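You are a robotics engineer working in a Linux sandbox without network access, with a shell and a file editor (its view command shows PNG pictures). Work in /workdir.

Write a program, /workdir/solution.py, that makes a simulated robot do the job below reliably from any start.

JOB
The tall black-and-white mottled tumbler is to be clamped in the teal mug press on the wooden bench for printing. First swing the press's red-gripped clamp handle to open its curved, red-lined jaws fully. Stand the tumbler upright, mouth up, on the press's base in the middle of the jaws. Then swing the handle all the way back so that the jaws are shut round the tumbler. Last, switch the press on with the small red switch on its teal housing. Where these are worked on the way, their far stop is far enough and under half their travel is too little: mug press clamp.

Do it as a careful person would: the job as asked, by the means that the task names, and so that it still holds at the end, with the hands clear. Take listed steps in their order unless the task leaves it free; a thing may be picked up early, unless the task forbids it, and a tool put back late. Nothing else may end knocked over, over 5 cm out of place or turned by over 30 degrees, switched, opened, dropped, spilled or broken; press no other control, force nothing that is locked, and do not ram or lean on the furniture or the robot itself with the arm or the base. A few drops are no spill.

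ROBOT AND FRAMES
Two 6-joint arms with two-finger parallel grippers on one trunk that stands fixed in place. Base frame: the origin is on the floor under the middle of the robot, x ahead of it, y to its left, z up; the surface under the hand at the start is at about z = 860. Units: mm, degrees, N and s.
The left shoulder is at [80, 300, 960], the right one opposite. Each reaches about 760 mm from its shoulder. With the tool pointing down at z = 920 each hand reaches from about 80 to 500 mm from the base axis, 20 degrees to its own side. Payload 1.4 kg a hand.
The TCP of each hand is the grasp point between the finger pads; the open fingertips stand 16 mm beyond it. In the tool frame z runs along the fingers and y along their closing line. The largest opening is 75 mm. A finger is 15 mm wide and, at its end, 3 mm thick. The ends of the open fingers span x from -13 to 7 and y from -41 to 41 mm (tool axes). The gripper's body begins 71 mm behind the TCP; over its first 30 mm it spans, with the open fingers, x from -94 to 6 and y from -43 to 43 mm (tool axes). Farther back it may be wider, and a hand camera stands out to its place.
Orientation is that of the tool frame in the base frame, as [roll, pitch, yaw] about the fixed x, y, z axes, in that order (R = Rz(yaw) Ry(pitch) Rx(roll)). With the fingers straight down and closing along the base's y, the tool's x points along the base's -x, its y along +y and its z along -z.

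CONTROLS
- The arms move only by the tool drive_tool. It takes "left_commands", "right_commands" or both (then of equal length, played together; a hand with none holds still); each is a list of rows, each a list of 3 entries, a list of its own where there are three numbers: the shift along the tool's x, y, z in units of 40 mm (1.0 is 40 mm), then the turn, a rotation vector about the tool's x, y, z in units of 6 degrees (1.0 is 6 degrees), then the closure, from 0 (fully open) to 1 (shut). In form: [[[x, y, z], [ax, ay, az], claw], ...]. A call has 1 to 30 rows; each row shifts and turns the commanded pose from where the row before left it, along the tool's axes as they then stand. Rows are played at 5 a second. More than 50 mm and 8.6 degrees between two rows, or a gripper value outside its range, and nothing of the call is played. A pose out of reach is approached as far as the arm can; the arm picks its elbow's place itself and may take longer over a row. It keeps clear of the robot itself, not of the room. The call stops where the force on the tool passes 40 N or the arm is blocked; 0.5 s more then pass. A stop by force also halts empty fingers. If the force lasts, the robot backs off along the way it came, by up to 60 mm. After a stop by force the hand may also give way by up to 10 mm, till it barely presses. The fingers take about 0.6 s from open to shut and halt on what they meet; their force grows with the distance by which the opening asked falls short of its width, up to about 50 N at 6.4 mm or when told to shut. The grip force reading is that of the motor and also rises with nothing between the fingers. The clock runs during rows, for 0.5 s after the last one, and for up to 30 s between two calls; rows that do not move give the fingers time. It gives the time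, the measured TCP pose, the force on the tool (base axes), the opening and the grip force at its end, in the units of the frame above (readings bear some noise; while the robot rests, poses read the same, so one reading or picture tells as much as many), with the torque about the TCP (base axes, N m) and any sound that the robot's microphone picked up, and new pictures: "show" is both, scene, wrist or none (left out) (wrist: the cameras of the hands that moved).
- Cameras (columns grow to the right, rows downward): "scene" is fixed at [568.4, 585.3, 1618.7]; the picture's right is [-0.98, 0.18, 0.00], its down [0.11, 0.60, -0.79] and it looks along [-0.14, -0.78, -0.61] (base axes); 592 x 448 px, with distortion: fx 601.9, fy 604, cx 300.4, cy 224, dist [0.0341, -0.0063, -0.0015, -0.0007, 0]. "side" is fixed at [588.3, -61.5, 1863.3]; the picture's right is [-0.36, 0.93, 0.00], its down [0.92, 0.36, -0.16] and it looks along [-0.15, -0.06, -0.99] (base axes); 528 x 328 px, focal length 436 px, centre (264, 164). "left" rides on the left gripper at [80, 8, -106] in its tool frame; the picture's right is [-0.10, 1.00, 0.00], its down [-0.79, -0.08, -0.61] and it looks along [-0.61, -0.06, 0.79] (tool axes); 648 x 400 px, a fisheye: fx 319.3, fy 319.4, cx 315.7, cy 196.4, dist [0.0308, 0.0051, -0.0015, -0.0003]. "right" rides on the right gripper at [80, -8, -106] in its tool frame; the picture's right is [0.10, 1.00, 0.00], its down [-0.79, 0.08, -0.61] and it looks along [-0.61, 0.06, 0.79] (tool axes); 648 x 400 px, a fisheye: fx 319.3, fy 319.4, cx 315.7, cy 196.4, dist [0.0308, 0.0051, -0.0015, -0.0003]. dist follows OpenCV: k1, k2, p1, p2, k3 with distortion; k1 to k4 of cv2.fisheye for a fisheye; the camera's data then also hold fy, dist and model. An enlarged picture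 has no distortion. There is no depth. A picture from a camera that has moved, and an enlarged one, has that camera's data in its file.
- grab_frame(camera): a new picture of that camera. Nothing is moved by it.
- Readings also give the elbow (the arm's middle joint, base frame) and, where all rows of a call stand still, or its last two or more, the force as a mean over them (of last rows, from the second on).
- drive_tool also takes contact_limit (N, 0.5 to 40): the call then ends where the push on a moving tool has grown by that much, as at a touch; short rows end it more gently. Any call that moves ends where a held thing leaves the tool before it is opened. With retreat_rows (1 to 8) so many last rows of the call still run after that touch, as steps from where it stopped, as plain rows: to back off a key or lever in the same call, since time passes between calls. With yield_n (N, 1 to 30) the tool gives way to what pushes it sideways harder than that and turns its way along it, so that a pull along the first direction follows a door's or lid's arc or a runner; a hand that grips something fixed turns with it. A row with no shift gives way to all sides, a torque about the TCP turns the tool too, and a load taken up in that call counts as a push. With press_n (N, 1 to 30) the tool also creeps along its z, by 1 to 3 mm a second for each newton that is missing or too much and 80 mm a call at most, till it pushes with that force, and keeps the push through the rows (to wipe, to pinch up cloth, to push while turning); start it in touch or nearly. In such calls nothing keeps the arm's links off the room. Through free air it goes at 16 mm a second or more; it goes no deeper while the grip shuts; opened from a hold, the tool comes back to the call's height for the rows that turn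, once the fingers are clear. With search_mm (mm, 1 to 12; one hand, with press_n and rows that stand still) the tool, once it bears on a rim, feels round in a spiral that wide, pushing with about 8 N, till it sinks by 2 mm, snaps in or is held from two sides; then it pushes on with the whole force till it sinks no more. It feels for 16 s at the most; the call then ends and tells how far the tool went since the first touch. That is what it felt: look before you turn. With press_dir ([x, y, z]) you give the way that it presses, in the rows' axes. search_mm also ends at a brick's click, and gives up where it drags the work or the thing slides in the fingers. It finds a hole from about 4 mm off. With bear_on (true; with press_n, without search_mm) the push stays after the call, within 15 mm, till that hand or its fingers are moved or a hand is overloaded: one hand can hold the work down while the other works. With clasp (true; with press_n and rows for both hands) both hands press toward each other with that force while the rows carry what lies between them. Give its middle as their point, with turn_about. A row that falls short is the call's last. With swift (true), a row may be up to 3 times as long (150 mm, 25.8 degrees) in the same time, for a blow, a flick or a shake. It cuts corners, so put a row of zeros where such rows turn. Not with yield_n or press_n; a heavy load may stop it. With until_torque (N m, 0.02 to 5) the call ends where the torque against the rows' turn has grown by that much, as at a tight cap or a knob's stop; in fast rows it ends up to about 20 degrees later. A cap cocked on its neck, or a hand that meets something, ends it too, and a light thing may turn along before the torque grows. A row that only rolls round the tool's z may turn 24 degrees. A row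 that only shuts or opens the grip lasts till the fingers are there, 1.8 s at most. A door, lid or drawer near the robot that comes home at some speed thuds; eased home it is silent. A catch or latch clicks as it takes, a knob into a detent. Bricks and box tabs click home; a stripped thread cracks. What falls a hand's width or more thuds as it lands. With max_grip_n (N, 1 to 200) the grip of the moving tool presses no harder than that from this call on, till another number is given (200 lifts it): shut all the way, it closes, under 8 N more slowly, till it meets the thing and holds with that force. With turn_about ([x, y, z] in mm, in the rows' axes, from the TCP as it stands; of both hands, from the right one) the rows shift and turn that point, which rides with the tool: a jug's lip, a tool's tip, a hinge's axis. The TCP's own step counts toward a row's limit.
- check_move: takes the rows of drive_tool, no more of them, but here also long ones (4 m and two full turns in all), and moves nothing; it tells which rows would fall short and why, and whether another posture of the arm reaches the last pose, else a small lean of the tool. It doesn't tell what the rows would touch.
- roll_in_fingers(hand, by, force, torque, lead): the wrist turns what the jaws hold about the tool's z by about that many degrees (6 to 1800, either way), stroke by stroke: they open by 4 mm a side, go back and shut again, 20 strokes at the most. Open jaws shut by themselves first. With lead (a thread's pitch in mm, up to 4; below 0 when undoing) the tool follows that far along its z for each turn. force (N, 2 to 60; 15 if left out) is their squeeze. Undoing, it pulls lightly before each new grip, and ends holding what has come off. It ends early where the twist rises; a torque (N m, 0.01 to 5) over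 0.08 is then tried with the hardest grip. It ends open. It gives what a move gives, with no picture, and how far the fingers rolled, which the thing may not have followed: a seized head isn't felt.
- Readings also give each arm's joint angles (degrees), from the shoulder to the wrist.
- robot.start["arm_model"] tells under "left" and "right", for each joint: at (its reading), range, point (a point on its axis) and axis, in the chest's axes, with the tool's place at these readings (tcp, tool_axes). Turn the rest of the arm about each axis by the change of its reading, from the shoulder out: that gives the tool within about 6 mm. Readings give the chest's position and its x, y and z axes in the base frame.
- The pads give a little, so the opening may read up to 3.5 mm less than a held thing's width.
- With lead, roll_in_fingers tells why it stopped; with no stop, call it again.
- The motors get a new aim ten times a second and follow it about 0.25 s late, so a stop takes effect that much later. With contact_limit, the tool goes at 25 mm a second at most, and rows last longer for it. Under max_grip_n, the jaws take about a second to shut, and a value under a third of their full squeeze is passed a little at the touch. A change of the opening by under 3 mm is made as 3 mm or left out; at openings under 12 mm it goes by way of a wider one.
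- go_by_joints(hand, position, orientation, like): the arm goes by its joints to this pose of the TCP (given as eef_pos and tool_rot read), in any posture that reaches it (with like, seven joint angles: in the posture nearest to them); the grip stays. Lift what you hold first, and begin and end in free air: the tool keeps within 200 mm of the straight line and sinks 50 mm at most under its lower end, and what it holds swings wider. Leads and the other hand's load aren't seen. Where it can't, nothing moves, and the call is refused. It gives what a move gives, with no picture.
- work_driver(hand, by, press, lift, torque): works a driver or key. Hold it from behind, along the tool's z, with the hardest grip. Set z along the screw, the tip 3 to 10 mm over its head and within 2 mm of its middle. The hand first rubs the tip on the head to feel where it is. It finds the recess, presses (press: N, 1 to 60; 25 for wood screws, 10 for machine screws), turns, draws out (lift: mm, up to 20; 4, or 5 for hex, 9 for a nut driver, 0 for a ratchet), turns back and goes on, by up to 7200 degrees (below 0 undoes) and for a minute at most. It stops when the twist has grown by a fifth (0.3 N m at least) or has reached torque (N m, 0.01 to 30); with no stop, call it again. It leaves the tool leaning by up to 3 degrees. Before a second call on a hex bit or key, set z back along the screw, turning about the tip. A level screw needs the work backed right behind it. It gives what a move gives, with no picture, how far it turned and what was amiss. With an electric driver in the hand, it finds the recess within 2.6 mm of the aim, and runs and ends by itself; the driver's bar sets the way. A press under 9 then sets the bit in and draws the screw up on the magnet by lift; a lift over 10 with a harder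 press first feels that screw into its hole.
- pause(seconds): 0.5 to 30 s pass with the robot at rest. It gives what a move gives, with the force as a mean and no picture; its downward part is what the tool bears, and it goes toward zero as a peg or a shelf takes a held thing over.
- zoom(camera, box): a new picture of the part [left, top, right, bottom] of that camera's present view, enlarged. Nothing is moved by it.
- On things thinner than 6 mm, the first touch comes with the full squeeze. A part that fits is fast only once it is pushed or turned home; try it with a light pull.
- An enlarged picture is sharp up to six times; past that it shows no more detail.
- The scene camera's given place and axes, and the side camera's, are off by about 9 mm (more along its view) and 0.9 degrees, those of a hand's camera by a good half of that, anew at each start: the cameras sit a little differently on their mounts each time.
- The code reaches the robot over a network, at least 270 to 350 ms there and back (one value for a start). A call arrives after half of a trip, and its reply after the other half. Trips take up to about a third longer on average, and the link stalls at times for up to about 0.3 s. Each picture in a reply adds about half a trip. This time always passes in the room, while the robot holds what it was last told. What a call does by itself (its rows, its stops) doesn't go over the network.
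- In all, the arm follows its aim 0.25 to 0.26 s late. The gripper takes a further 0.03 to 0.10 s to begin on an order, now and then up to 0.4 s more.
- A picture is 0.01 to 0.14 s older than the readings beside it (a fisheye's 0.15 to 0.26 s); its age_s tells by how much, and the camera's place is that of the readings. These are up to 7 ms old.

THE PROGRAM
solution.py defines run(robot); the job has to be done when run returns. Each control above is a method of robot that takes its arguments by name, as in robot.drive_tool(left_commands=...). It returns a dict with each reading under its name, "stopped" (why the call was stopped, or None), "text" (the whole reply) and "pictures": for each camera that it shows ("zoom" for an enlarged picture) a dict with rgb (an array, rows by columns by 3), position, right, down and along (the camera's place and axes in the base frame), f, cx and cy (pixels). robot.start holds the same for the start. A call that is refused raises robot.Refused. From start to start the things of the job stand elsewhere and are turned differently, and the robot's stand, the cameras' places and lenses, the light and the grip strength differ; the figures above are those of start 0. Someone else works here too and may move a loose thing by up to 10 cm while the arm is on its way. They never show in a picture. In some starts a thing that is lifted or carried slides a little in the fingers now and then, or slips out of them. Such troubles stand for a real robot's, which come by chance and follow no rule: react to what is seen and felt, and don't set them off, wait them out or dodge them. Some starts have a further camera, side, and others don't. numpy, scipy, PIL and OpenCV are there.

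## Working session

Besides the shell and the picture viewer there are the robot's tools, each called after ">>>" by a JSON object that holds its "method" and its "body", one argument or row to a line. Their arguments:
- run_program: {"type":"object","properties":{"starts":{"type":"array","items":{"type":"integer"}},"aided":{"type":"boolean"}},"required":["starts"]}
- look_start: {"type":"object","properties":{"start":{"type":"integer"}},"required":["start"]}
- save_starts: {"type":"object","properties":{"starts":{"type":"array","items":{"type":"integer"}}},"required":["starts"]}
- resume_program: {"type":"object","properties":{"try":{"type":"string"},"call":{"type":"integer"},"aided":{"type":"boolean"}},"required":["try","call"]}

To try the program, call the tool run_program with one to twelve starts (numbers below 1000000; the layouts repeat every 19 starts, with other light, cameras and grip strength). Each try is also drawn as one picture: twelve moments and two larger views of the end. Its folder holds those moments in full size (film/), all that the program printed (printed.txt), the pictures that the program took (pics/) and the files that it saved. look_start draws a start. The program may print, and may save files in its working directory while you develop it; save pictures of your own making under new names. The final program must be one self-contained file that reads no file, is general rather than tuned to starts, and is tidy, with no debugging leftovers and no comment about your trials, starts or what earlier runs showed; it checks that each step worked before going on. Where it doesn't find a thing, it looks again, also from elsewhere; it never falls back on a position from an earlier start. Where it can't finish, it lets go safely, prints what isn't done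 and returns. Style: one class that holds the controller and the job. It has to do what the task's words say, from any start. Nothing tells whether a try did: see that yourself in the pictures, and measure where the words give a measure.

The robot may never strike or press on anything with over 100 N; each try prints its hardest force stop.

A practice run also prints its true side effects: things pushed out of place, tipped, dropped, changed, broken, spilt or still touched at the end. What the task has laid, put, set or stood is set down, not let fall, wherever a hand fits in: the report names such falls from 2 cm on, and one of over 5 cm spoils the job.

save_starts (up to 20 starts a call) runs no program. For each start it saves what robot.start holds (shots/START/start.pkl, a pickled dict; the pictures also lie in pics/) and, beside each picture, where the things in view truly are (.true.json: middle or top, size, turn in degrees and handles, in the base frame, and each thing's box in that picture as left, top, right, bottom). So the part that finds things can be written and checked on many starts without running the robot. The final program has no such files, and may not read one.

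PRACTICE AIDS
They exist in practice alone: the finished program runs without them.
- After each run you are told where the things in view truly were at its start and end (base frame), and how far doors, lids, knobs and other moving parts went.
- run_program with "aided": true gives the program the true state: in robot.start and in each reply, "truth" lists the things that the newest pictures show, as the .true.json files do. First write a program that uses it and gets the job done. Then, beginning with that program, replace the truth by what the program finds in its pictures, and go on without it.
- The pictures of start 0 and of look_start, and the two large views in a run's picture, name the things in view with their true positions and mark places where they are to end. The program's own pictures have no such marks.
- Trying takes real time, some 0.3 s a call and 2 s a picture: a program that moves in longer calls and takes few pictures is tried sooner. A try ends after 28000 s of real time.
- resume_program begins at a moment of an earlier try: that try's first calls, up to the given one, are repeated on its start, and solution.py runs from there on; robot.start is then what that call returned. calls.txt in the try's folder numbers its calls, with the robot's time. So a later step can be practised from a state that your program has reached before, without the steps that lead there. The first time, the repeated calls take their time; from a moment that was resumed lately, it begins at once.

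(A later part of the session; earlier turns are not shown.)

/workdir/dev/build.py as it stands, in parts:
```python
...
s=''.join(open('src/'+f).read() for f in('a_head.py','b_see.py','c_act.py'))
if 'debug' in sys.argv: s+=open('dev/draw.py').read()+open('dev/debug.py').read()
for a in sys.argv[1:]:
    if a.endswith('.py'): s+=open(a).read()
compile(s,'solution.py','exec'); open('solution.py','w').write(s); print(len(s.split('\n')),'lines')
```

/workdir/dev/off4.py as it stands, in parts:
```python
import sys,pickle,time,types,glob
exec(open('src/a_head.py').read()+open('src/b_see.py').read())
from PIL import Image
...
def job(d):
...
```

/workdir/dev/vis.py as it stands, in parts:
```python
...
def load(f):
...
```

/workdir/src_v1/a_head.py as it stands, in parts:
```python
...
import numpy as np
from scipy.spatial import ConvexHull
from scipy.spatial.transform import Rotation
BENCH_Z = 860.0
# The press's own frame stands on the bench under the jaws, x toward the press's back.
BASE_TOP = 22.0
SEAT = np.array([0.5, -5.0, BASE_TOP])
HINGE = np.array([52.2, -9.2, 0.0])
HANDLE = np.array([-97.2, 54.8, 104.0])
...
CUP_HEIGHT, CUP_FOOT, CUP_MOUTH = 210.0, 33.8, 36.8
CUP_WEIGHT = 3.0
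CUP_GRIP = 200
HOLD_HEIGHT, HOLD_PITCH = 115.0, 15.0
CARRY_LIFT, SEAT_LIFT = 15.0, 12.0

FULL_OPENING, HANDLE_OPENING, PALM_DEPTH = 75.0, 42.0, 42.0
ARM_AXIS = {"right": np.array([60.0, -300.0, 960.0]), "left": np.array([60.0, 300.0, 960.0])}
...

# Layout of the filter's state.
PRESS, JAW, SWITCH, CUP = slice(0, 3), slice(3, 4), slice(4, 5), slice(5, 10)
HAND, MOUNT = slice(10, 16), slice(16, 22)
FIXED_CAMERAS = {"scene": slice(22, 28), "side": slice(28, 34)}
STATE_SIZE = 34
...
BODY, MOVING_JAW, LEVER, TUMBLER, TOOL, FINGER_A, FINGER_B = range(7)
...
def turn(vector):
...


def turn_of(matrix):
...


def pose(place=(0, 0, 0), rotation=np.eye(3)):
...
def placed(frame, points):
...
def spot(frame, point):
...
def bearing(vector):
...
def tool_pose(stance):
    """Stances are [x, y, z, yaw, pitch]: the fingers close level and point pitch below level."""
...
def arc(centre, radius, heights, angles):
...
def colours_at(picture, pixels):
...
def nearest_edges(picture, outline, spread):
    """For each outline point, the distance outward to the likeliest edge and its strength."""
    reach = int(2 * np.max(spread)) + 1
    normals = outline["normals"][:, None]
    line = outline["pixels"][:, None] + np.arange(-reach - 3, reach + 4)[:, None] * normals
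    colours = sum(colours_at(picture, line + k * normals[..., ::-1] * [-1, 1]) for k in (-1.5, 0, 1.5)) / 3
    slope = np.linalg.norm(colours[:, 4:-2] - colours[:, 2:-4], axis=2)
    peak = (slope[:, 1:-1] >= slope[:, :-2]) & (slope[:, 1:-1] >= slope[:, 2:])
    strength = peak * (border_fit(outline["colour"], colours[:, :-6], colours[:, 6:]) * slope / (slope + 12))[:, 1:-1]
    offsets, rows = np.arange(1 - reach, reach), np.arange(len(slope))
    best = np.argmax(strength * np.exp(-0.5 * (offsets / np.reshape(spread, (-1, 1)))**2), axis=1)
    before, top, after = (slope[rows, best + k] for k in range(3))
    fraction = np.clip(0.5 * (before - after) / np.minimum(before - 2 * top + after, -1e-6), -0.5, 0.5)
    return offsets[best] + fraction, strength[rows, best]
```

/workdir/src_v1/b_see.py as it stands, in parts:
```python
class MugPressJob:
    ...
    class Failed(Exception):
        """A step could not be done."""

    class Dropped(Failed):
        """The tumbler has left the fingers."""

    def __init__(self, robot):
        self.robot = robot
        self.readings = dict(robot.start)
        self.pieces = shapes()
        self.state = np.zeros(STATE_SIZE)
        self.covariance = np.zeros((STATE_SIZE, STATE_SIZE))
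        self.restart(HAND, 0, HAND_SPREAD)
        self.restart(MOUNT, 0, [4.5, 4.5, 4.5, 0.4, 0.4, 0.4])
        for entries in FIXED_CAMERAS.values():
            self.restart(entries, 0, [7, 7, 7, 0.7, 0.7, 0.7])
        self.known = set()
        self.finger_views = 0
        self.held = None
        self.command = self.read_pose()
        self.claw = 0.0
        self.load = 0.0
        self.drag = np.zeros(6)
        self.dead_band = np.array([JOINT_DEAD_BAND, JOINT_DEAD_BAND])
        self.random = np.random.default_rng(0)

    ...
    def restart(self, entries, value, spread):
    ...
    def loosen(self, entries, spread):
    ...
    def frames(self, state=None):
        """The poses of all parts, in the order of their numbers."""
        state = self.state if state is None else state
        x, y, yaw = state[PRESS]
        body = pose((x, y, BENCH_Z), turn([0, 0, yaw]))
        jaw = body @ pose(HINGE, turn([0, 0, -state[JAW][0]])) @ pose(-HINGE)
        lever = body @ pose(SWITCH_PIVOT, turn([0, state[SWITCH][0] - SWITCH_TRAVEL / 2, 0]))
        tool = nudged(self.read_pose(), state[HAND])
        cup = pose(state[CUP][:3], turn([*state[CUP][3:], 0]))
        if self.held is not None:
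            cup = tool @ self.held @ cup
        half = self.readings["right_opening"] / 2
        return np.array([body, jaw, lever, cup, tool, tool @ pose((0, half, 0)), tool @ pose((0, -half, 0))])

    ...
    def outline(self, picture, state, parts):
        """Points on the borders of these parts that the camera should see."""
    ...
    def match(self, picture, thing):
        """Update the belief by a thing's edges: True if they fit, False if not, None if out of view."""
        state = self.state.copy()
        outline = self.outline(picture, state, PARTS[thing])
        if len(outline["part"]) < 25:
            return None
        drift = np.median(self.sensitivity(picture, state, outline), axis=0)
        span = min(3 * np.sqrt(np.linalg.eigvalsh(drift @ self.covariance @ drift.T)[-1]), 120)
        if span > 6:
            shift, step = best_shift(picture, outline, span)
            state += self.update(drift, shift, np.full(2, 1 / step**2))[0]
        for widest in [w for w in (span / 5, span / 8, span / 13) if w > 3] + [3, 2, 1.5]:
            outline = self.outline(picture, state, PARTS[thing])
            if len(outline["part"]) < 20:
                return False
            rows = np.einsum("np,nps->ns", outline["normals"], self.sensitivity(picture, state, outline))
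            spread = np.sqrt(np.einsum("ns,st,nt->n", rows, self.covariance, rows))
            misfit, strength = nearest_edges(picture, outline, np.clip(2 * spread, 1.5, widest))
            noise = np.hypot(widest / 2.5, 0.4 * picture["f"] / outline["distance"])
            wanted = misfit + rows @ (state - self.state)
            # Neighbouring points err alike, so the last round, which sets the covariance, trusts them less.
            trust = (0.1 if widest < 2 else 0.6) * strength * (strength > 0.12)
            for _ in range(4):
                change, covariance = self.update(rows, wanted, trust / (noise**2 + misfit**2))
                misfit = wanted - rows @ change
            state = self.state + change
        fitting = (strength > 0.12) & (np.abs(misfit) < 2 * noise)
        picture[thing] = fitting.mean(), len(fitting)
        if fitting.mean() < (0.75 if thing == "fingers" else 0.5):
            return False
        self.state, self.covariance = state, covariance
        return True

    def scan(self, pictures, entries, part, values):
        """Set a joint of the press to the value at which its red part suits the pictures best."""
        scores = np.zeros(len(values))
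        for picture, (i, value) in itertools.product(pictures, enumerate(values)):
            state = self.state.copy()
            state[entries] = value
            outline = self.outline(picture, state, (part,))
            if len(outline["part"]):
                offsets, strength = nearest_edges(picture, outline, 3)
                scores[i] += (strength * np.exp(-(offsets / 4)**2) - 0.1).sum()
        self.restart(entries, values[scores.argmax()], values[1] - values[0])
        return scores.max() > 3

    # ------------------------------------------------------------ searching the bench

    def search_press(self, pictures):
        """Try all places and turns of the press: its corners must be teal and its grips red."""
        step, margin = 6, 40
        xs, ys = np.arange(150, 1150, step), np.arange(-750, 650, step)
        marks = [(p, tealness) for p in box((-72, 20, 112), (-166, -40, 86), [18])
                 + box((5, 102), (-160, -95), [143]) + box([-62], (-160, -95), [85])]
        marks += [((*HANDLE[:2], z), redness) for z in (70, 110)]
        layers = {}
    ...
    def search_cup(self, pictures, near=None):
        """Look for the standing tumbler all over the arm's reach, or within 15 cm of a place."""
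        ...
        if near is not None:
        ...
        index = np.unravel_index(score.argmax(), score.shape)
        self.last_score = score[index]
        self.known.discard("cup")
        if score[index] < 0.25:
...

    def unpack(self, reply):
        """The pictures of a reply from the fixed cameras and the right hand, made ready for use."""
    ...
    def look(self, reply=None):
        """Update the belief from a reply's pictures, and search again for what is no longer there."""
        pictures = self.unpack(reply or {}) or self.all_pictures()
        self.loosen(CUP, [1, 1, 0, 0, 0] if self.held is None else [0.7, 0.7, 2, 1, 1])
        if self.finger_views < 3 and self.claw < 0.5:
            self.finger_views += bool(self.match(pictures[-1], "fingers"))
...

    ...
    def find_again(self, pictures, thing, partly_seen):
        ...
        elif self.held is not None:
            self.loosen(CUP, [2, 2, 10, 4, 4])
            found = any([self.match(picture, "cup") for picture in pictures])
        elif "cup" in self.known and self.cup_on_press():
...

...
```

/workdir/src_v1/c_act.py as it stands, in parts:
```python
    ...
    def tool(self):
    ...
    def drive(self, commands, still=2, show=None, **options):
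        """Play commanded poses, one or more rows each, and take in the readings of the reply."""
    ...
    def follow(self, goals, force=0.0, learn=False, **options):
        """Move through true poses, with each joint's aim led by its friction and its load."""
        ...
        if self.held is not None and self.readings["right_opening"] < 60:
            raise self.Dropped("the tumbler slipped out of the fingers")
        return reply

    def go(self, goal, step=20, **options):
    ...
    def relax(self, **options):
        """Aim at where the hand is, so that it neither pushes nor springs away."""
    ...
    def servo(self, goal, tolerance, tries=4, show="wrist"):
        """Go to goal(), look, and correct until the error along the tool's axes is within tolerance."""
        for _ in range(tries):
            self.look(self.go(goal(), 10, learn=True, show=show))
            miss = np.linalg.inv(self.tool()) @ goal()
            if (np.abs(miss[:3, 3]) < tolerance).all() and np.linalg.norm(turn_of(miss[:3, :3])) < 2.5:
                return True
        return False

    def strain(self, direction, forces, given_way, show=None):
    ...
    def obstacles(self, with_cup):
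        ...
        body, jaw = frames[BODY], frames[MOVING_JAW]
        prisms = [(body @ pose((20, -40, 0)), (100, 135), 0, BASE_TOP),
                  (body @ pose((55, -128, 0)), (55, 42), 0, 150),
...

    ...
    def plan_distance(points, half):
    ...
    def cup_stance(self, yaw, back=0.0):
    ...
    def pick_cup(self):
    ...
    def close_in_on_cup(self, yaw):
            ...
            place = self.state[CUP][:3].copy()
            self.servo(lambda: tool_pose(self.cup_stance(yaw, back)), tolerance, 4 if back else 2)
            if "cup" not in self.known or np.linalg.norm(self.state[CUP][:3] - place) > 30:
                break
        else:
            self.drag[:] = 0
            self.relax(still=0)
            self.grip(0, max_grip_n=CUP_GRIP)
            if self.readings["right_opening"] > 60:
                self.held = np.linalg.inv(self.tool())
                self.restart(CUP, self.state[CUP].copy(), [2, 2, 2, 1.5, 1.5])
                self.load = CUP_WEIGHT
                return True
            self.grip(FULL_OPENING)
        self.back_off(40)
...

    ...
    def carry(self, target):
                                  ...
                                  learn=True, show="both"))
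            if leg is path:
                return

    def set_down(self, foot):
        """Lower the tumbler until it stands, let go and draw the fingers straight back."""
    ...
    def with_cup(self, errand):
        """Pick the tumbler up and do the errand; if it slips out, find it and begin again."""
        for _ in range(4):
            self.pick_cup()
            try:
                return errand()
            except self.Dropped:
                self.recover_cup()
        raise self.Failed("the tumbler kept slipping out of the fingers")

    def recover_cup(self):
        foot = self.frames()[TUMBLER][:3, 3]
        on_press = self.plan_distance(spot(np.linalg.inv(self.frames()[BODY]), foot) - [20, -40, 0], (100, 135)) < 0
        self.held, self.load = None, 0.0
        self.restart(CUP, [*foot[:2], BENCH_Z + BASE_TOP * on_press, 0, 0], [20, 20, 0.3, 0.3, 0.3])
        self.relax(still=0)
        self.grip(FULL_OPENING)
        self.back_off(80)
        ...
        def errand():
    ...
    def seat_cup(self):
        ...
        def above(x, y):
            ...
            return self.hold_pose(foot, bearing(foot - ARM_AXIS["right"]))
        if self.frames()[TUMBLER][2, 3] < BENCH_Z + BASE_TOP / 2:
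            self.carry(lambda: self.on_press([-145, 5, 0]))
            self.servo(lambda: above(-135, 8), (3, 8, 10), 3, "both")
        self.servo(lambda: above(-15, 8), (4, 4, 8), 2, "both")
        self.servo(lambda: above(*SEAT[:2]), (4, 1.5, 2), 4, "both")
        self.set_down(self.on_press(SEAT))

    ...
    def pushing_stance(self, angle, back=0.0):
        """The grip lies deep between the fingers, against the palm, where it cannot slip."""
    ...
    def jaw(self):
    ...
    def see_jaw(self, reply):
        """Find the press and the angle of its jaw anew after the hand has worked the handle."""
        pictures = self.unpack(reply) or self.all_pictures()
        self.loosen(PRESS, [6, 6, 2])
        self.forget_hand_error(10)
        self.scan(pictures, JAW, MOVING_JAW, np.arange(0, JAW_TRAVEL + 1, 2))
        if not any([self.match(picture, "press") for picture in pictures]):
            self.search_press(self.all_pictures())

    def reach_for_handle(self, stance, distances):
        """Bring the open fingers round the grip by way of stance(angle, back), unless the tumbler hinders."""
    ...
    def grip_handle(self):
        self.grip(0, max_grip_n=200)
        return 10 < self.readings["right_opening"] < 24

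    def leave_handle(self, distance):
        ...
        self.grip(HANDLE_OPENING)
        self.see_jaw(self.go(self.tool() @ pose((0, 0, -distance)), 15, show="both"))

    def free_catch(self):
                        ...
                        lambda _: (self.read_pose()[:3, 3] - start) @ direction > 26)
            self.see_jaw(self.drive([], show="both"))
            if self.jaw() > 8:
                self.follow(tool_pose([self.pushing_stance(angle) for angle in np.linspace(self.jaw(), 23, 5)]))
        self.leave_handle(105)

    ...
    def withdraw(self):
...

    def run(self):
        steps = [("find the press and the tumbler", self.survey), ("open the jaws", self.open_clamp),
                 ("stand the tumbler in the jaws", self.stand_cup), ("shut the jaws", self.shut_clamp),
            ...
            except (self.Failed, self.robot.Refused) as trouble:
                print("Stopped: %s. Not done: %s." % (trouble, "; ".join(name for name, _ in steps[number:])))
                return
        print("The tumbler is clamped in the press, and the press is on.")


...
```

View /tmp/m.png

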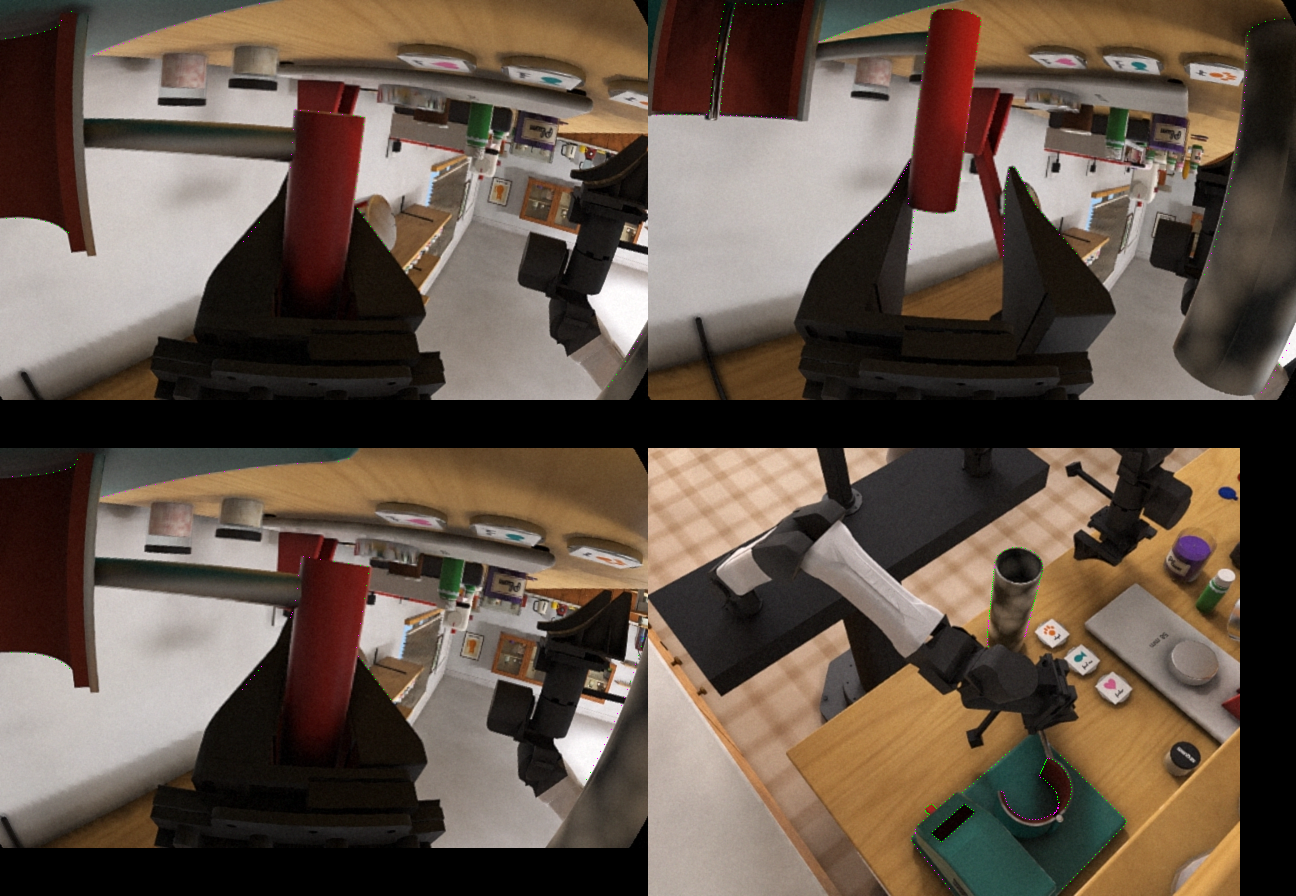

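```bash
cd /workdir && grep -A7 'free_catc/strain' runs/015_start28/trace.txt | tail -11 | sed -E 's/lead \[[^]]*\]//; s/ cup \[.*H \[/ H [/; s/ +/ /g' | cut -c1-230; cat dev/draw.py
```

```text
 84.2 open_clam/free_catc/strain/_d 3 [621.3 -64.9 944.6 58.3 26.7] F [-13.7 -19.6 8.3] o 13.6 g 59.9 
 86.4 open_clam/free_catc/strain/_d 4 [620.7 -63.5 944.2 58.3 26.9] F [-16.1 -23.5 10.3] o 13.6 g 59.8 
 88.5 open_clam/free_catc/strain/_d 3 [620.4 -61.6 943.9 58.3 26.6] F [ -3.9 -22.3 13.9] o 13.6 g 59.5 
 90.9 open_clam/free_catc/strain/_d 5 [639.3 -36.3 946.8 56.9 21.5] F [ 8. -11.7 6.7] o 14.0 g 59.7 
 92.2 open_clam/free_catc/_d 0 [639.6 -35.9 946.9 56.9 21.4] F [ 7.5 -11.8 6.5] o 14.0 g 60.1 
 31sc[p:+0.90/244] 32ri[p:-0.27/59] P [ 696.9 -160.6 0.1 4. 0. ] H [ 1.5 -1.2 9.3 -0.2 -4.3 0.7] TRUE cup [425.0, 5.0] tilt 0 foot 860.0 press [690.0, -160.0] 0.0 jaw 12.7 sw -0.0
 95.1 open_clam/free_catc/leave_han/relax/_d 1 [644. -39.8 946.4 55.2 21.4] F [-0.4 -1.2 -0.9] o 13.6 g 59.9 
 97.6 open_clam/free_catc/leave_han/grip/_d 0 [643.3 -37.3 946.4 55.9 21.4] F [ 3.1 0.4 -0.2] o 41.6 g 0.0 
100.2 open_clam/free_catc/leave_han/_d 7 [ 584.8 -115.8 978.3 55.6 22.6] F [ 6.3 1.4 -0. ] o 41.6 g 0.0 
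 33sc[p:+0.86/299] 34ri[p:+0.78/169] P [ 697.1 -160.7 0. 13. 0. ] H [ 0.3 0.1 12.2 -0.5 -5.1 1.4] TRUE cup [425.0, 5.0] tilt 0 foot 860.0 press [690.0, -160.0] 0.0 jaw 13.2 sw -0.0
103.8 open_clam/swing_han/reach_for/grip/_d 0 [ 583.7 -114.9 982.1 56.4 22.2] F [ 4.8 1.2 -0.2] o 41.6 g 0.0 
from PIL import Image
def overlay(j,pic,k=1,parts=(0,1,2,3,5,6)):
    im=cv2.resize(np.ascontiguousarray(pic['rgb']),None,fx=k,fy=k,interpolation=cv2.INTER_CUBIC)
    parts=[p for p in parts if (p>3 and pic['name']=='right') or any(p in PARTS[t] for t in j.known)]
    if not parts: return im
    o=j.outline(pic,j.state,parts)
    if len(o['part']):
        off,w=nearest_edges(pic,o,1.5)
        for u,a,b in zip(o['pixels'],off,w): cv2.circle(im,tuple(((u+.5)*k-.5).round().astype(int).tolist()),1 if k>1.5 else 0,(0,255,0) if b>.12 and abs(a)<1.6 else (255,0,255),-1)
    return im
```

```bash
cd /workdir && python - <<'E'
import re
def sub(f,a,b,n=1):
    s=open(f).read(); assert s.count(a)>=1,(f,a); assert n!=1 or s.count(a)==1,(f,a,s.count(a)); open(f,'w').write(s.replace(a,b))
A,B,C='src/a_head.py','src/b_see.py','src/c_act.py'
sub(A,'''CUP_WEIGHT = 3.0
CUP_GRIP = 200
HOLD_HEIGHT, HOLD_PITCH = 115.0, 15.0
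''','''CUP_WEIGHT = 3.0
HOLD_HEIGHT, HIGHEST_HOLD, HOLD_PITCH = 115.0, 160.0, 15.0
''')
sub(A,'FULL_OPENING, HANDLE_OPENING, PALM_DEPTH = 75.0, 42.0, 42.0','FULL_OPENING, HANDLE_OPENING, PALM_DEPTH = 75.0, 56.0, 42.0')
sub(A,'''# Layout of the filter's state.
''','''# Layout of the filter's state. The tumbler has a place and two leans; while it is held, they are
# taken from the grip, and the third entry is the grip's height above its foot.
''')
sub(A,'''HAND, MOUNT = slice(10, 16), slice(16, 22)
''','''HOLD, SWING = slice(7, 8), slice(9, 10)
HAND, MOUNT = slice(10, 16), slice(16, 22)
''')
sub(A,'''    return offsets[best] + fraction, strength[rows, best]
''','''    return offsets[best] + fraction, strength[rows, best]


def pattern_shift(reference, pattern):
    """By how many rows a (values, mask) pattern is shifted on the reference, and how alike they are."""
    first = 3
    (known, known_mask), (seen, seen_mask) = [np.pad(a, ((first, 22), (3, 3))) for a in reference], pattern
    product, known_power, seen_power, overlap = (
        cv2.matchTemplate(a, b, cv2.TM_CCORR)
        for a, b in ((known, seen), (known**2, seen_mask), (known_mask, seen**2), (known_mask, seen_mask)))
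    likeness = (product / np.sqrt(np.maximum(known_power * seen_power, 1e-6)) * (overlap / (seen_mask.sum() + 1))**0.5).max(1)
    rows = np.arange(len(likeness)) - first
    best = np.argmax(likeness - 0.08 * (np.abs(rows) > 2))
    return rows[best], likeness[best]
''')
sub(B,'''        self.held = None
        self.command''','''        self.held = None
        self.blotches = None
        self.command''')
sub(B,'''    class Dropped(Failed):
        """The tumbler has left the fingers."""''','''    class Slipped(Failed):
        """The tumbler has left the fingers, or is about to."""''')
sub(B,'''        cup = pose(state[CUP][:3], turn([*state[CUP][3:], 0]))
        if self.held is not None:
            cup = tool @ self.held @ cup
''','''        place, lean = state[CUP][:3], turn([*state[CUP][3:], 0])
        cup = pose(place, lean)
        if self.held is not None:
            cup = tool @ self.held @ pose(place * [1, 1, 0], lean) @ pose(place * [0, 0, -1])
''')
sub(B,'''        picture[thing] = fitting.mean(), len(fitting)
''','')
sub(B,'''        self.last_score = score[index]
''','')
sub(B,'if len(outline["part"]) < 25:','if len(outline["part"]) < (25 if thing == "press" else 18):')
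sub(B,'if len(outline["part"]) < 20:','if len(outline["part"]) < 15:')
sub(B,'"""Set a joint of the press to the value at which its red part suits the pictures best."""','"""Set an angle of the state to the value at which the part that it turns suits the pictures best."""')
sub(B,'''    # ------------------------------------------------------------ searching the bench
''','''    def pattern(self, picture, cup, half_angle, last_row):
        """The blotches on the tumbler's near side, unrolled in rows of 3 mm, and where they are seen."""
        heights, angles = np.arange(4, CUP_HEIGHT, 3), np.arange(180 - half_angle, 181 + half_angle, 6)
        pixels, seen = self.pixels(picture, placed(cup, arc((0, 0), (CUP_FOOT + CUP_MOUTH) / 2, heights, angles)))
        mask = (seen & (pixels[:, 1] < picture["cy"] + last_row)).reshape(len(heights), -1).astype(np.float32)
        light = np.log(colours_at(picture, pixels).mean(-1) + 8).reshape(mask.shape) * mask
        # Gloss runs along the tumbler and the hand's shadow across it: both are taken out.
        mean, weight = (gaussian_filter1d(a, 4, axis=0, mode="constant") for a in (light, mask))
        light -= mask * mean / (weight + 1e-6)
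        light -= mask * 0.7 * light.sum(1, keepdims=True) / (mask.sum(1, keepdims=True) + 1e-6)
        return light, mask

    def track_slide(self, picture):
        """Find from its blotches how far the held tumbler has slid down through the fingers."""
        rows, likeness = pattern_shift(self.blotches, self.pattern(picture, self.frames()[TUMBLER], 45, 45))
        if likeness < 0.35:
            self.loosen(HOLD, 8)
            return
        self.restart(HOLD, self.state[HOLD] + 3 * rows, 2.5)
        if abs(rows) > 2:
            self.loosen(CUP, [3, 1, 0, 1, 4])

    # ------------------------------------------------------------ searching the bench
''')
sub(A,'from scipy.spatial import ConvexHull','from scipy.ndimage import gaussian_filter1d\nfrom scipy.spatial import ConvexHull')
sub(B,'''        self.loosen(CUP, [1, 1, 0, 0, 0] if self.held is None else [0.7, 0.7, 2, 1, 1])
''','''        self.loosen(CUP, [1, 1, 0, 0, 0] if self.held is None else [1, 0.5, 0, 0.5, 1])
        if self.held is not None:
            self.track_slide(pictures[-1])
''')
sub(B,'''            self.loosen(CUP, [2, 2, 10, 4, 4])
''','''            self.scan(pictures, SWING, TUMBLER, np.arange(-30, 46, 3))
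            self.loosen(CUP, [4, 1, 0, 1, 0])
            self.track_slide(pictures[-1])
''')
sub(C,'raise self.Dropped(','raise self.Slipped(')
sub(C,'''        """Go to goal(), look, and correct until the error along the tool's axes is within tolerance."""
        for _ in range(tries):
            self.look(self.go(goal(), 10, learn=True, show=show))
            miss = np.linalg.inv(self.tool()) @ goal()
            if (np.abs(miss[:3, 3]) < tolerance).all() and np.linalg.norm(turn_of(miss[:3, :3])) < 2.5:
                return True
        return False
''','''        """Go to goal(), look, and correct until the error along the tool's axes is within tolerance."""
        for _ in range(tries):
            pictures = self.look(self.go(goal(), 10, learn=True, show=show))
            miss = np.linalg.inv(self.tool()) @ goal()
            if (np.abs(miss[:3, 3]) < tolerance).all() and np.linalg.norm(turn_of(miss[:3, :3])) < 2.5:
                break
        return pictures
''')
sub(C,'''            self.servo(lambda: tool_pose(self.cup_stance(yaw, back)), tolerance, 4 if back else 2)
            if "cup" not in self.known or np.linalg.norm(self.state[CUP][:3] - place) > 30:
                break
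        else:
            self.drag[:] = 0
            self.relax(still=0)
            self.grip(0, max_grip_n=CUP_GRIP)
            if self.readings["right_opening"] > 60:
                self.held = np.linalg.inv(self.tool())
                self.restart(CUP, self.state[CUP].copy(), [2, 2, 2, 1.5, 1.5])
                self.load = CUP_WEIGHT
                return True
''','''            pictures = self.servo(lambda: tool_pose(self.cup_stance(yaw, back)), tolerance, 4 if back else 2)
            if "cup" not in self.known or np.linalg.norm(self.state[CUP][:3] - place) > 30:
                break
            if back == 90:
                self.blotches = self.pattern(pictures[-1], pose(self.state[CUP][:3], turn([0, 0, yaw])), 63, 110)
        else:
            self.relax(still=0)
            self.grip(0)
            if self.readings["right_opening"] > 60:
                grip = pose(self.tool()[:3, 3], turn([0, 0, yaw]))
                depth, _, height = spot(np.linalg.inv(grip), self.state[CUP][:3]) * [1, 1, -1]
                self.held, self.load = np.linalg.inv(self.tool()) @ grip, CUP_WEIGHT
                self.restart(CUP, [depth, 0, height, 0, 0], [4, 1.5, 2, 1.5, 2])
                return True
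''')
sub(C,'self.grip(0, max_grip_n=200)','self.grip(0)')
sub(C,'''            if leg is path:
                return
''','''            self.check_hold()
            if leg is path:
                return
        raise self.Failed("the tumbler did not get where it should")

    def check_hold(self):
        if self.state[HOLD][0] > HIGHEST_HOLD:
            raise self.Slipped("the tumbler slid too far through the fingers")

    def ground(self):
        """The place under the held tumbler, on the bench or on the press's base."""
        frames = self.frames()
        foot = frames[TUMBLER][:3, 3]
        on_base = self.plan_distance(spot(np.linalg.inv(frames[BODY]), foot) - BASE_MIDDLE, BASE_HALF) < 0
        return np.r_[foot[:2], BENCH_Z + BASE_TOP * on_base]
''')
sub(A,'''BASE_TOP = 22.0
''','''BASE_TOP, BASE_MIDDLE, BASE_HALF = 22.0, (20, -40, 0), (100, 135)
''')
sub(C,'(body @ pose((20, -40, 0)), (100, 135), 0, BASE_TOP)','(body @ pose(BASE_MIDDLE), BASE_HALF, 0, BASE_TOP)')
sub(C,'''        """Pick the tumbler up and do the errand; if it slips out, find it and begin again."""
        for _ in range(4):
            self.pick_cup()
            try:
                return errand()
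            except self.Dropped:
                self.recover_cup()
        raise self.Failed("the tumbler kept slipping out of the fingers")

    def recover_cup(self):
        foot = self.frames()[TUMBLER][:3, 3]
        on_press = self.plan_distance(spot(np.linalg.inv(self.frames()[BODY]), foot) - [20, -40, 0], (100, 135)) < 0
        self.held, self.load = None, 0.0
        self.restart(CUP, [*foot[:2], BENCH_Z + BASE_TOP * on_press, 0, 0], [20, 20, 0.3, 0.3, 0.3])
        self.relax(still=0)
''','''        """Pick the tumbler up and do the errand; if it slips, take it anew and begin again."""
        for _ in range(7):
            self.pick_cup()
            try:
                return errand()
            except self.Slipped:
                self.let_go()
        raise self.Failed("the tumbler kept slipping in the fingers")

    def let_go(self):
        """Stand the tumbler down where it is, if it is still held, and draw the open fingers back."""
        if self.held is not None:
            if self.readings["right_opening"] > 60:
                return self.set_down(self.ground())
            self.restart(CUP, [*self.ground(), 0, 0], [20, 20, 0.3, 0.3, 0.3])
            self.held, self.load = None, 0.0
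        self.relax(still=0)
''')
sub(C,'''            self.servo(lambda: above(-135, 8), (3, 8, 10), 3, "both")
        self.servo(lambda: above(-15, 8), (4, 4, 8), 2, "both")
        self.servo(lambda: above(*SEAT[:2]), (4, 1.5, 2), 4, "both")
''','''            self.servo(lambda: above(-135, 8), (4, 8, 10), 6, "both")
            self.check_hold()
            self.servo(lambda: above(-100, 8), (5, 5, 10), 5, "both")
        self.servo(lambda: above(-15, 8), (5, 4, 8), 3, "both")
        self.servo(lambda: above(*SEAT[:2]), (5, 1.5, 2), 5, "both")
''')
sub(C,'''        if self.frames()[TUMBLER][2, 3] < BENCH_Z + BASE_TOP / 2:''','''        if self.ground()[2] == BENCH_Z:''')
sub(C,'''        self.see_jaw(self.go(self.tool() @ pose((0, 0, -distance)), 15, show="both"))
''','''        self.see_jaw(self.go(pose((0, 0, 20)) @ self.tool() @ pose((0, 0, -distance)), 15, show="both"))

    def pushed_angle(self):
        """The angle of the jaw while its grip lies against the palm."""
        frames = self.frames()
        grip = spot(np.linalg.inv(frames[BODY]) @ frames[TOOL], np.array([0, 0, -PALM_DEPTH]))
        return bearing(HANDLE - HINGE) - bearing(grip - HINGE)
''')
sub(C,'''            self.see_jaw(self.drive([], show="both"))
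            if self.jaw() > 8:
                self.follow(tool_pose([self.pushing_stance(angle) for angle in np.linspace(self.jaw(), 23, 5)]))
''','''            self.loosen(PRESS, [6, 6, 2])
            self.restart(JAW, self.pushed_angle(), 5)
            self.match(self.unpack(self.robot.grab_frame(camera="scene"))[0], "press")
            if self.pushed_angle() > 8:
                angles = np.linspace(self.pushed_angle(), 24, 5)
                self.follow(tool_pose([self.pushing_stance(angle) for angle in angles]))
''')
sub(C,'''                print("Stopped: %s. Not done: %s." % (trouble, "; ".join(name for name, _ in steps[number:])))
                return
''','''                print("Stopped: %s. Not done: %s." % (trouble, "; ".join(name for name, _ in steps[number:])))
                return self.give_up()
''')
sub(C,'''    def run(self):
''','''    def give_up(self):
        try:
            self.let_go()
            self.withdraw()
        except (self.Failed, self.robot.Refused) as trouble:
            print("The hand stays where it is: %s." % trouble)

    def run(self):
''')
sub('dev/build.py',"if 'debug' in sys.argv: s+=","""if 'debug' in sys.argv:
    s=s.replace("        if fitting.mean() <","        picture[thing] = fitting.mean(), len(fitting)\\n        if fitting.mean() <").replace("        if likeness < ","        picture.setdefault('log', []).append('slide%d/%.2f' % (3 * rows, likeness))\\n        if likeness < ")
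    s+=""")
E
cat > dev/off6.py <<'E'
exec(open('dev/off4.py').read().split("if __name__")[0])
for run in sorted(glob.glob('runs/015*')):
    D=pickle.load(open(run+'/holds.pkl','rb')); print('\n'+run); J=None
    for n,d in enumerate(D):
        j,P=job(d)
        if d['held'] is None:
            F=j.frames(); yaw=bearing(F[TOOL][:3,2]); foot=F[TUMBLER][:3,3]
            if np.linalg.norm(F[TOOL][:2,3]-foot[:2])>70: ref=j.pattern(P[-1],pose(foot,turn([0,0,yaw])),63,110)
            grip=pose(F[TOOL][:3,3],turn([0,0,yaw])); held=np.linalg.inv(F[TOOL])@grip; x=spot(np.linalg.inv(grip),foot)*[1,0,-1]; cup=np.r_[x,0,0]; cov=np.diag(np.square([4,1.5,2,1.5,2])); continue
        j.held=held; j.blotches=ref; j.restart(CUP,cup,0); j.covariance[CUP,CUP]=cov; j.all_pictures=lambda:P
        r=pattern_shift(ref,j.pattern(P[-1],j.frames()[TUMBLER],45,45))
        j.look(); cup=j.state[CUP].copy(); cov=j.covariance[CUP,CUP].copy(); T=d['truth']; F=j.frames()
        print('%+d/%.2f e%+.0f t%.0f(%d)'%(3*r[0],r[1],F[TUMBLER][2,3]-CUP_FOOT*np.hypot(*F[TUMBLER][:2,2])-T['foot_top_z'][0],np.degrees(np.arccos(F[TUMBLER][2,2])),T['tilt']),end=' | ')
E
python dev/off6.py
```

```text
runs/015_start22
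+0/0.76 e+0 t1(1) | +0/0.84 e+1 t1(2) | +0/0.77 e+2 t2(2) | -3/0.82 e+1 t0(0) | +21/0.78 e-0 t2(2) | +27/0.55 e+1 t1(2) | +3/0.74 e+1 t9(9) | +3/0.78 e+1 t11(11) | +42/0.54 e-44 t20(31) | +0/0.53 e-46 t20(30) | +0/0.54 e-46 t21(32) | +0/0.53 e-47 t18(26) | -3/0.51 e-44 t17(28) | +0/0.53 e-45 t18(28) | 
runs/015_start27
+0/0.62 e+1 t0(1) | +3/0.60 e-1 t1(1) | +0/0.60 e+0 t2(2) | +0/0.62 e+4 t1(2) | -3/0.67 e+3 t0(0) | +3/0.61 e-3 t3(2) | +0/0.62 e-2 t1(1) | +0/0.61 e-1 t1(1) | +0/0.62 e+0 t1(1) | +0/0.54 e+0 t0(0) | 
runs/015_start28
+0/0.86 e+0 t1(1) | +0/0.79 e+3 t1(2) | +0/0.77 e+4 t2(2) | +24/0.67 e-1 t3(1) | +0/0.76 e-1 t2(2) | +0/0.83 e-0 t1(1) | +0/0.83 e+0 t1(1) | +0/0.83 e+1 t0(1) | +0/0.82 e+1 t0(1) | +0/0.81 e+2 t0(1) | 
runs/015_start31
+0/0.88 e+0 t1(0) | +0/0.89 e+1 t1(1) | +0/0.88 e+1 t0(0) | +0/0.85 e+0 t1(1) | +27/0.51 e+0 t2(2) | +0/0.55 e-0 t3(3) | +0/0.54 e+0 t1(2) | +63/0.40 e-84 t41(40) | +45/nan e-120 t41(40) | -6/0.00 e-127 t39(42) | +3/nan e-130 t39(41) | -6/0.00 e-131 t39(42) | -6/0.00 e-143 t34(42) | <string>:332: RuntimeWarning: invalid value encountered in sqrt
```

```bash
cd /workdir && cat > dev/ed.py <<'E'
def sub(f,a,b,n=1):
    s=open(f).read(); assert s.count(a)>=1,(f,a); assert n!=1 or s.count(a)==1,(f,a,s.count(a)); open(f,'w').write(s.replace(a,b))
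A,B,C='src/a_head.py','src/b_see.py','src/c_act.py'
E
python - <<'E'
exec(open('dev/ed.py').read())
s=open(A).read(); s=s[:s.index('def pattern_shift')]+'''def pattern_likeness(reference, pattern, reach):
    """How alike two (values, mask) patterns are for each shift of up to reach rows, at the best spin."""
    (known, known_mask), (seen, seen_mask) = [np.pad(a, ((reach, reach), (3, 3))) for a in reference], pattern
    product, known_power, seen_power, overlap = (
        np.maximum(cv2.matchTemplate(a, b, cv2.TM_CCORR), 1e-3)
        for a, b in ((known, seen), (known**2, seen_mask), (known_mask, seen**2), (known_mask, seen_mask)))
    return (product * np.sqrt(overlap / (seen_mask.sum() + 1) / (known_power * seen_power))).max(1)


'''; open(A,'w').write(s)
s=open(B).read(); i=s.index('        rows, likeness = pattern_shift'); k=s.index('    # ------------------------------------------------------------ searching')
s=s[:i]+'''        cup, slides = self.frames()[TUMBLER], 3 * np.arange(-24, 25)
        scores = pattern_likeness(self.blotches, self.pattern(picture, cup, 45, 45), 24)
        possible = (self.state[HOLD] + slides > HOLD_HEIGHT - 15) & (cup[2, 3] - slides > BENCH_Z - 10)
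        best = np.argmax(possible * scores - 0.08 * (np.abs(slides) > 6))
        if scores[best] < 0.3:
            self.loosen(HOLD, 8)
            return
        self.restart(HOLD, self.state[HOLD] + slides[best], 2.5)
        if abs(slides[best]) > 6:
            self.loosen(CUP, [3, 1, 0, 1, 4])

'''+s[k:]; open(B,'w').write(s)
sub(C,'if self.state[HOLD][0] > HIGHEST_HOLD:','if self.state[HOLD][0] > HIGHEST_HOLD or abs(self.state[SWING][0]) > 15:')
sub('dev/build.py','''.replace("        if likeness < ","        picture.setdefault('log', []).append('slide%d/%.2f' % (3 * rows, likeness))\\n        if likeness < ")''','''.replace("        if scores[best] < ","        picture.setdefault('log', []).append('slide%d/%.2f' % (slides[best], scores[best]))\\n        if scores[best] < ")''')
sub('dev/off6.py',"r=pattern_shift(ref,j.pattern(P[-1],j.frames()[TUMBLER],45,45))","r=pattern_likeness(ref,j.pattern(P[-1],j.frames()[TUMBLER],45,45),24); r=(r.argmax()-24,r.max())")
E
python dev/off6.py; echo; tail -c 200 src/a_head.py | cat -A | tail -3; python dev/build.py debug; cp -r src src_v2
```

```text
runs/015_start22
+0/0.76 e+0 t1(1) | +0/0.84 e+1 t1(2) | +0/0.77 e+2 t2(2) | -3/0.82 e+1 t0(0) | +21/0.78 e-0 t2(2) | +27/0.55 e+1 t1(2) | +3/0.74 e+1 t9(9) | +3/0.78 e+1 t11(11) | +42/0.54 e+19 t14(31) | +66/0.56 e+23 t10(30) | +69/0.54 e+20 t11(32) | +69/0.54 e-2 t29(26) | -6/0.53 e+5 t29(28) | +0/0.72 e+4 t29(28) | 
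runs/015_start27
+0/0.62 e+1 t0(1) | +3/0.60 e-1 t1(1) | +0/0.60 e+0 t2(2) | +0/0.62 e+4 t1(2) | -3/0.67 e+3 t0(0) | +3/0.61 e-3 t3(2) | +0/0.62 e-2 t1(1) | +0/0.61 e-1 t1(1) | +0/0.62 e+0 t1(1) | +0/0.54 e+0 t0(0) | 
runs/015_start28
+0/0.86 e+0 t1(1) | +0/0.79 e+3 t1(2) | +0/0.77 e+4 t2(2) | +24/0.67 e-1 t3(1) | +0/0.76 e-1 t2(2) | +0/0.83 e-0 t1(1) | +0/0.83 e+0 t1(1) | +0/0.83 e+1 t0(1) | +0/0.82 e+1 t0(1) | +0/0.81 e+2 t0(1) | 
runs/015_start31
+0/0.88 e+0 t1(0) | +0/0.89 e+1 t1(1) | +0/0.88 e+1 t0(0) | +0/0.85 e+0 t1(1) | +27/0.51 e+0 t2(2) | +0/0.55 e-0 t3(3) | +0/0.54 e+0 t1(2) | +63/0.40 e+7 t39(40) | -6/0.70 e+8 t39(40) | -12/0.27 e+11 t42(42) | -9/0.37 e+11 t41(41) | -6/0.29 e+9 t41(42) | +48/0.33 e-11 t41(42) | 
    return (product * np.sqrt(overlap / (seen_mask.sum() + 1) / (known_power * seen_power))).max(1)$
$
$
1294 lines
```

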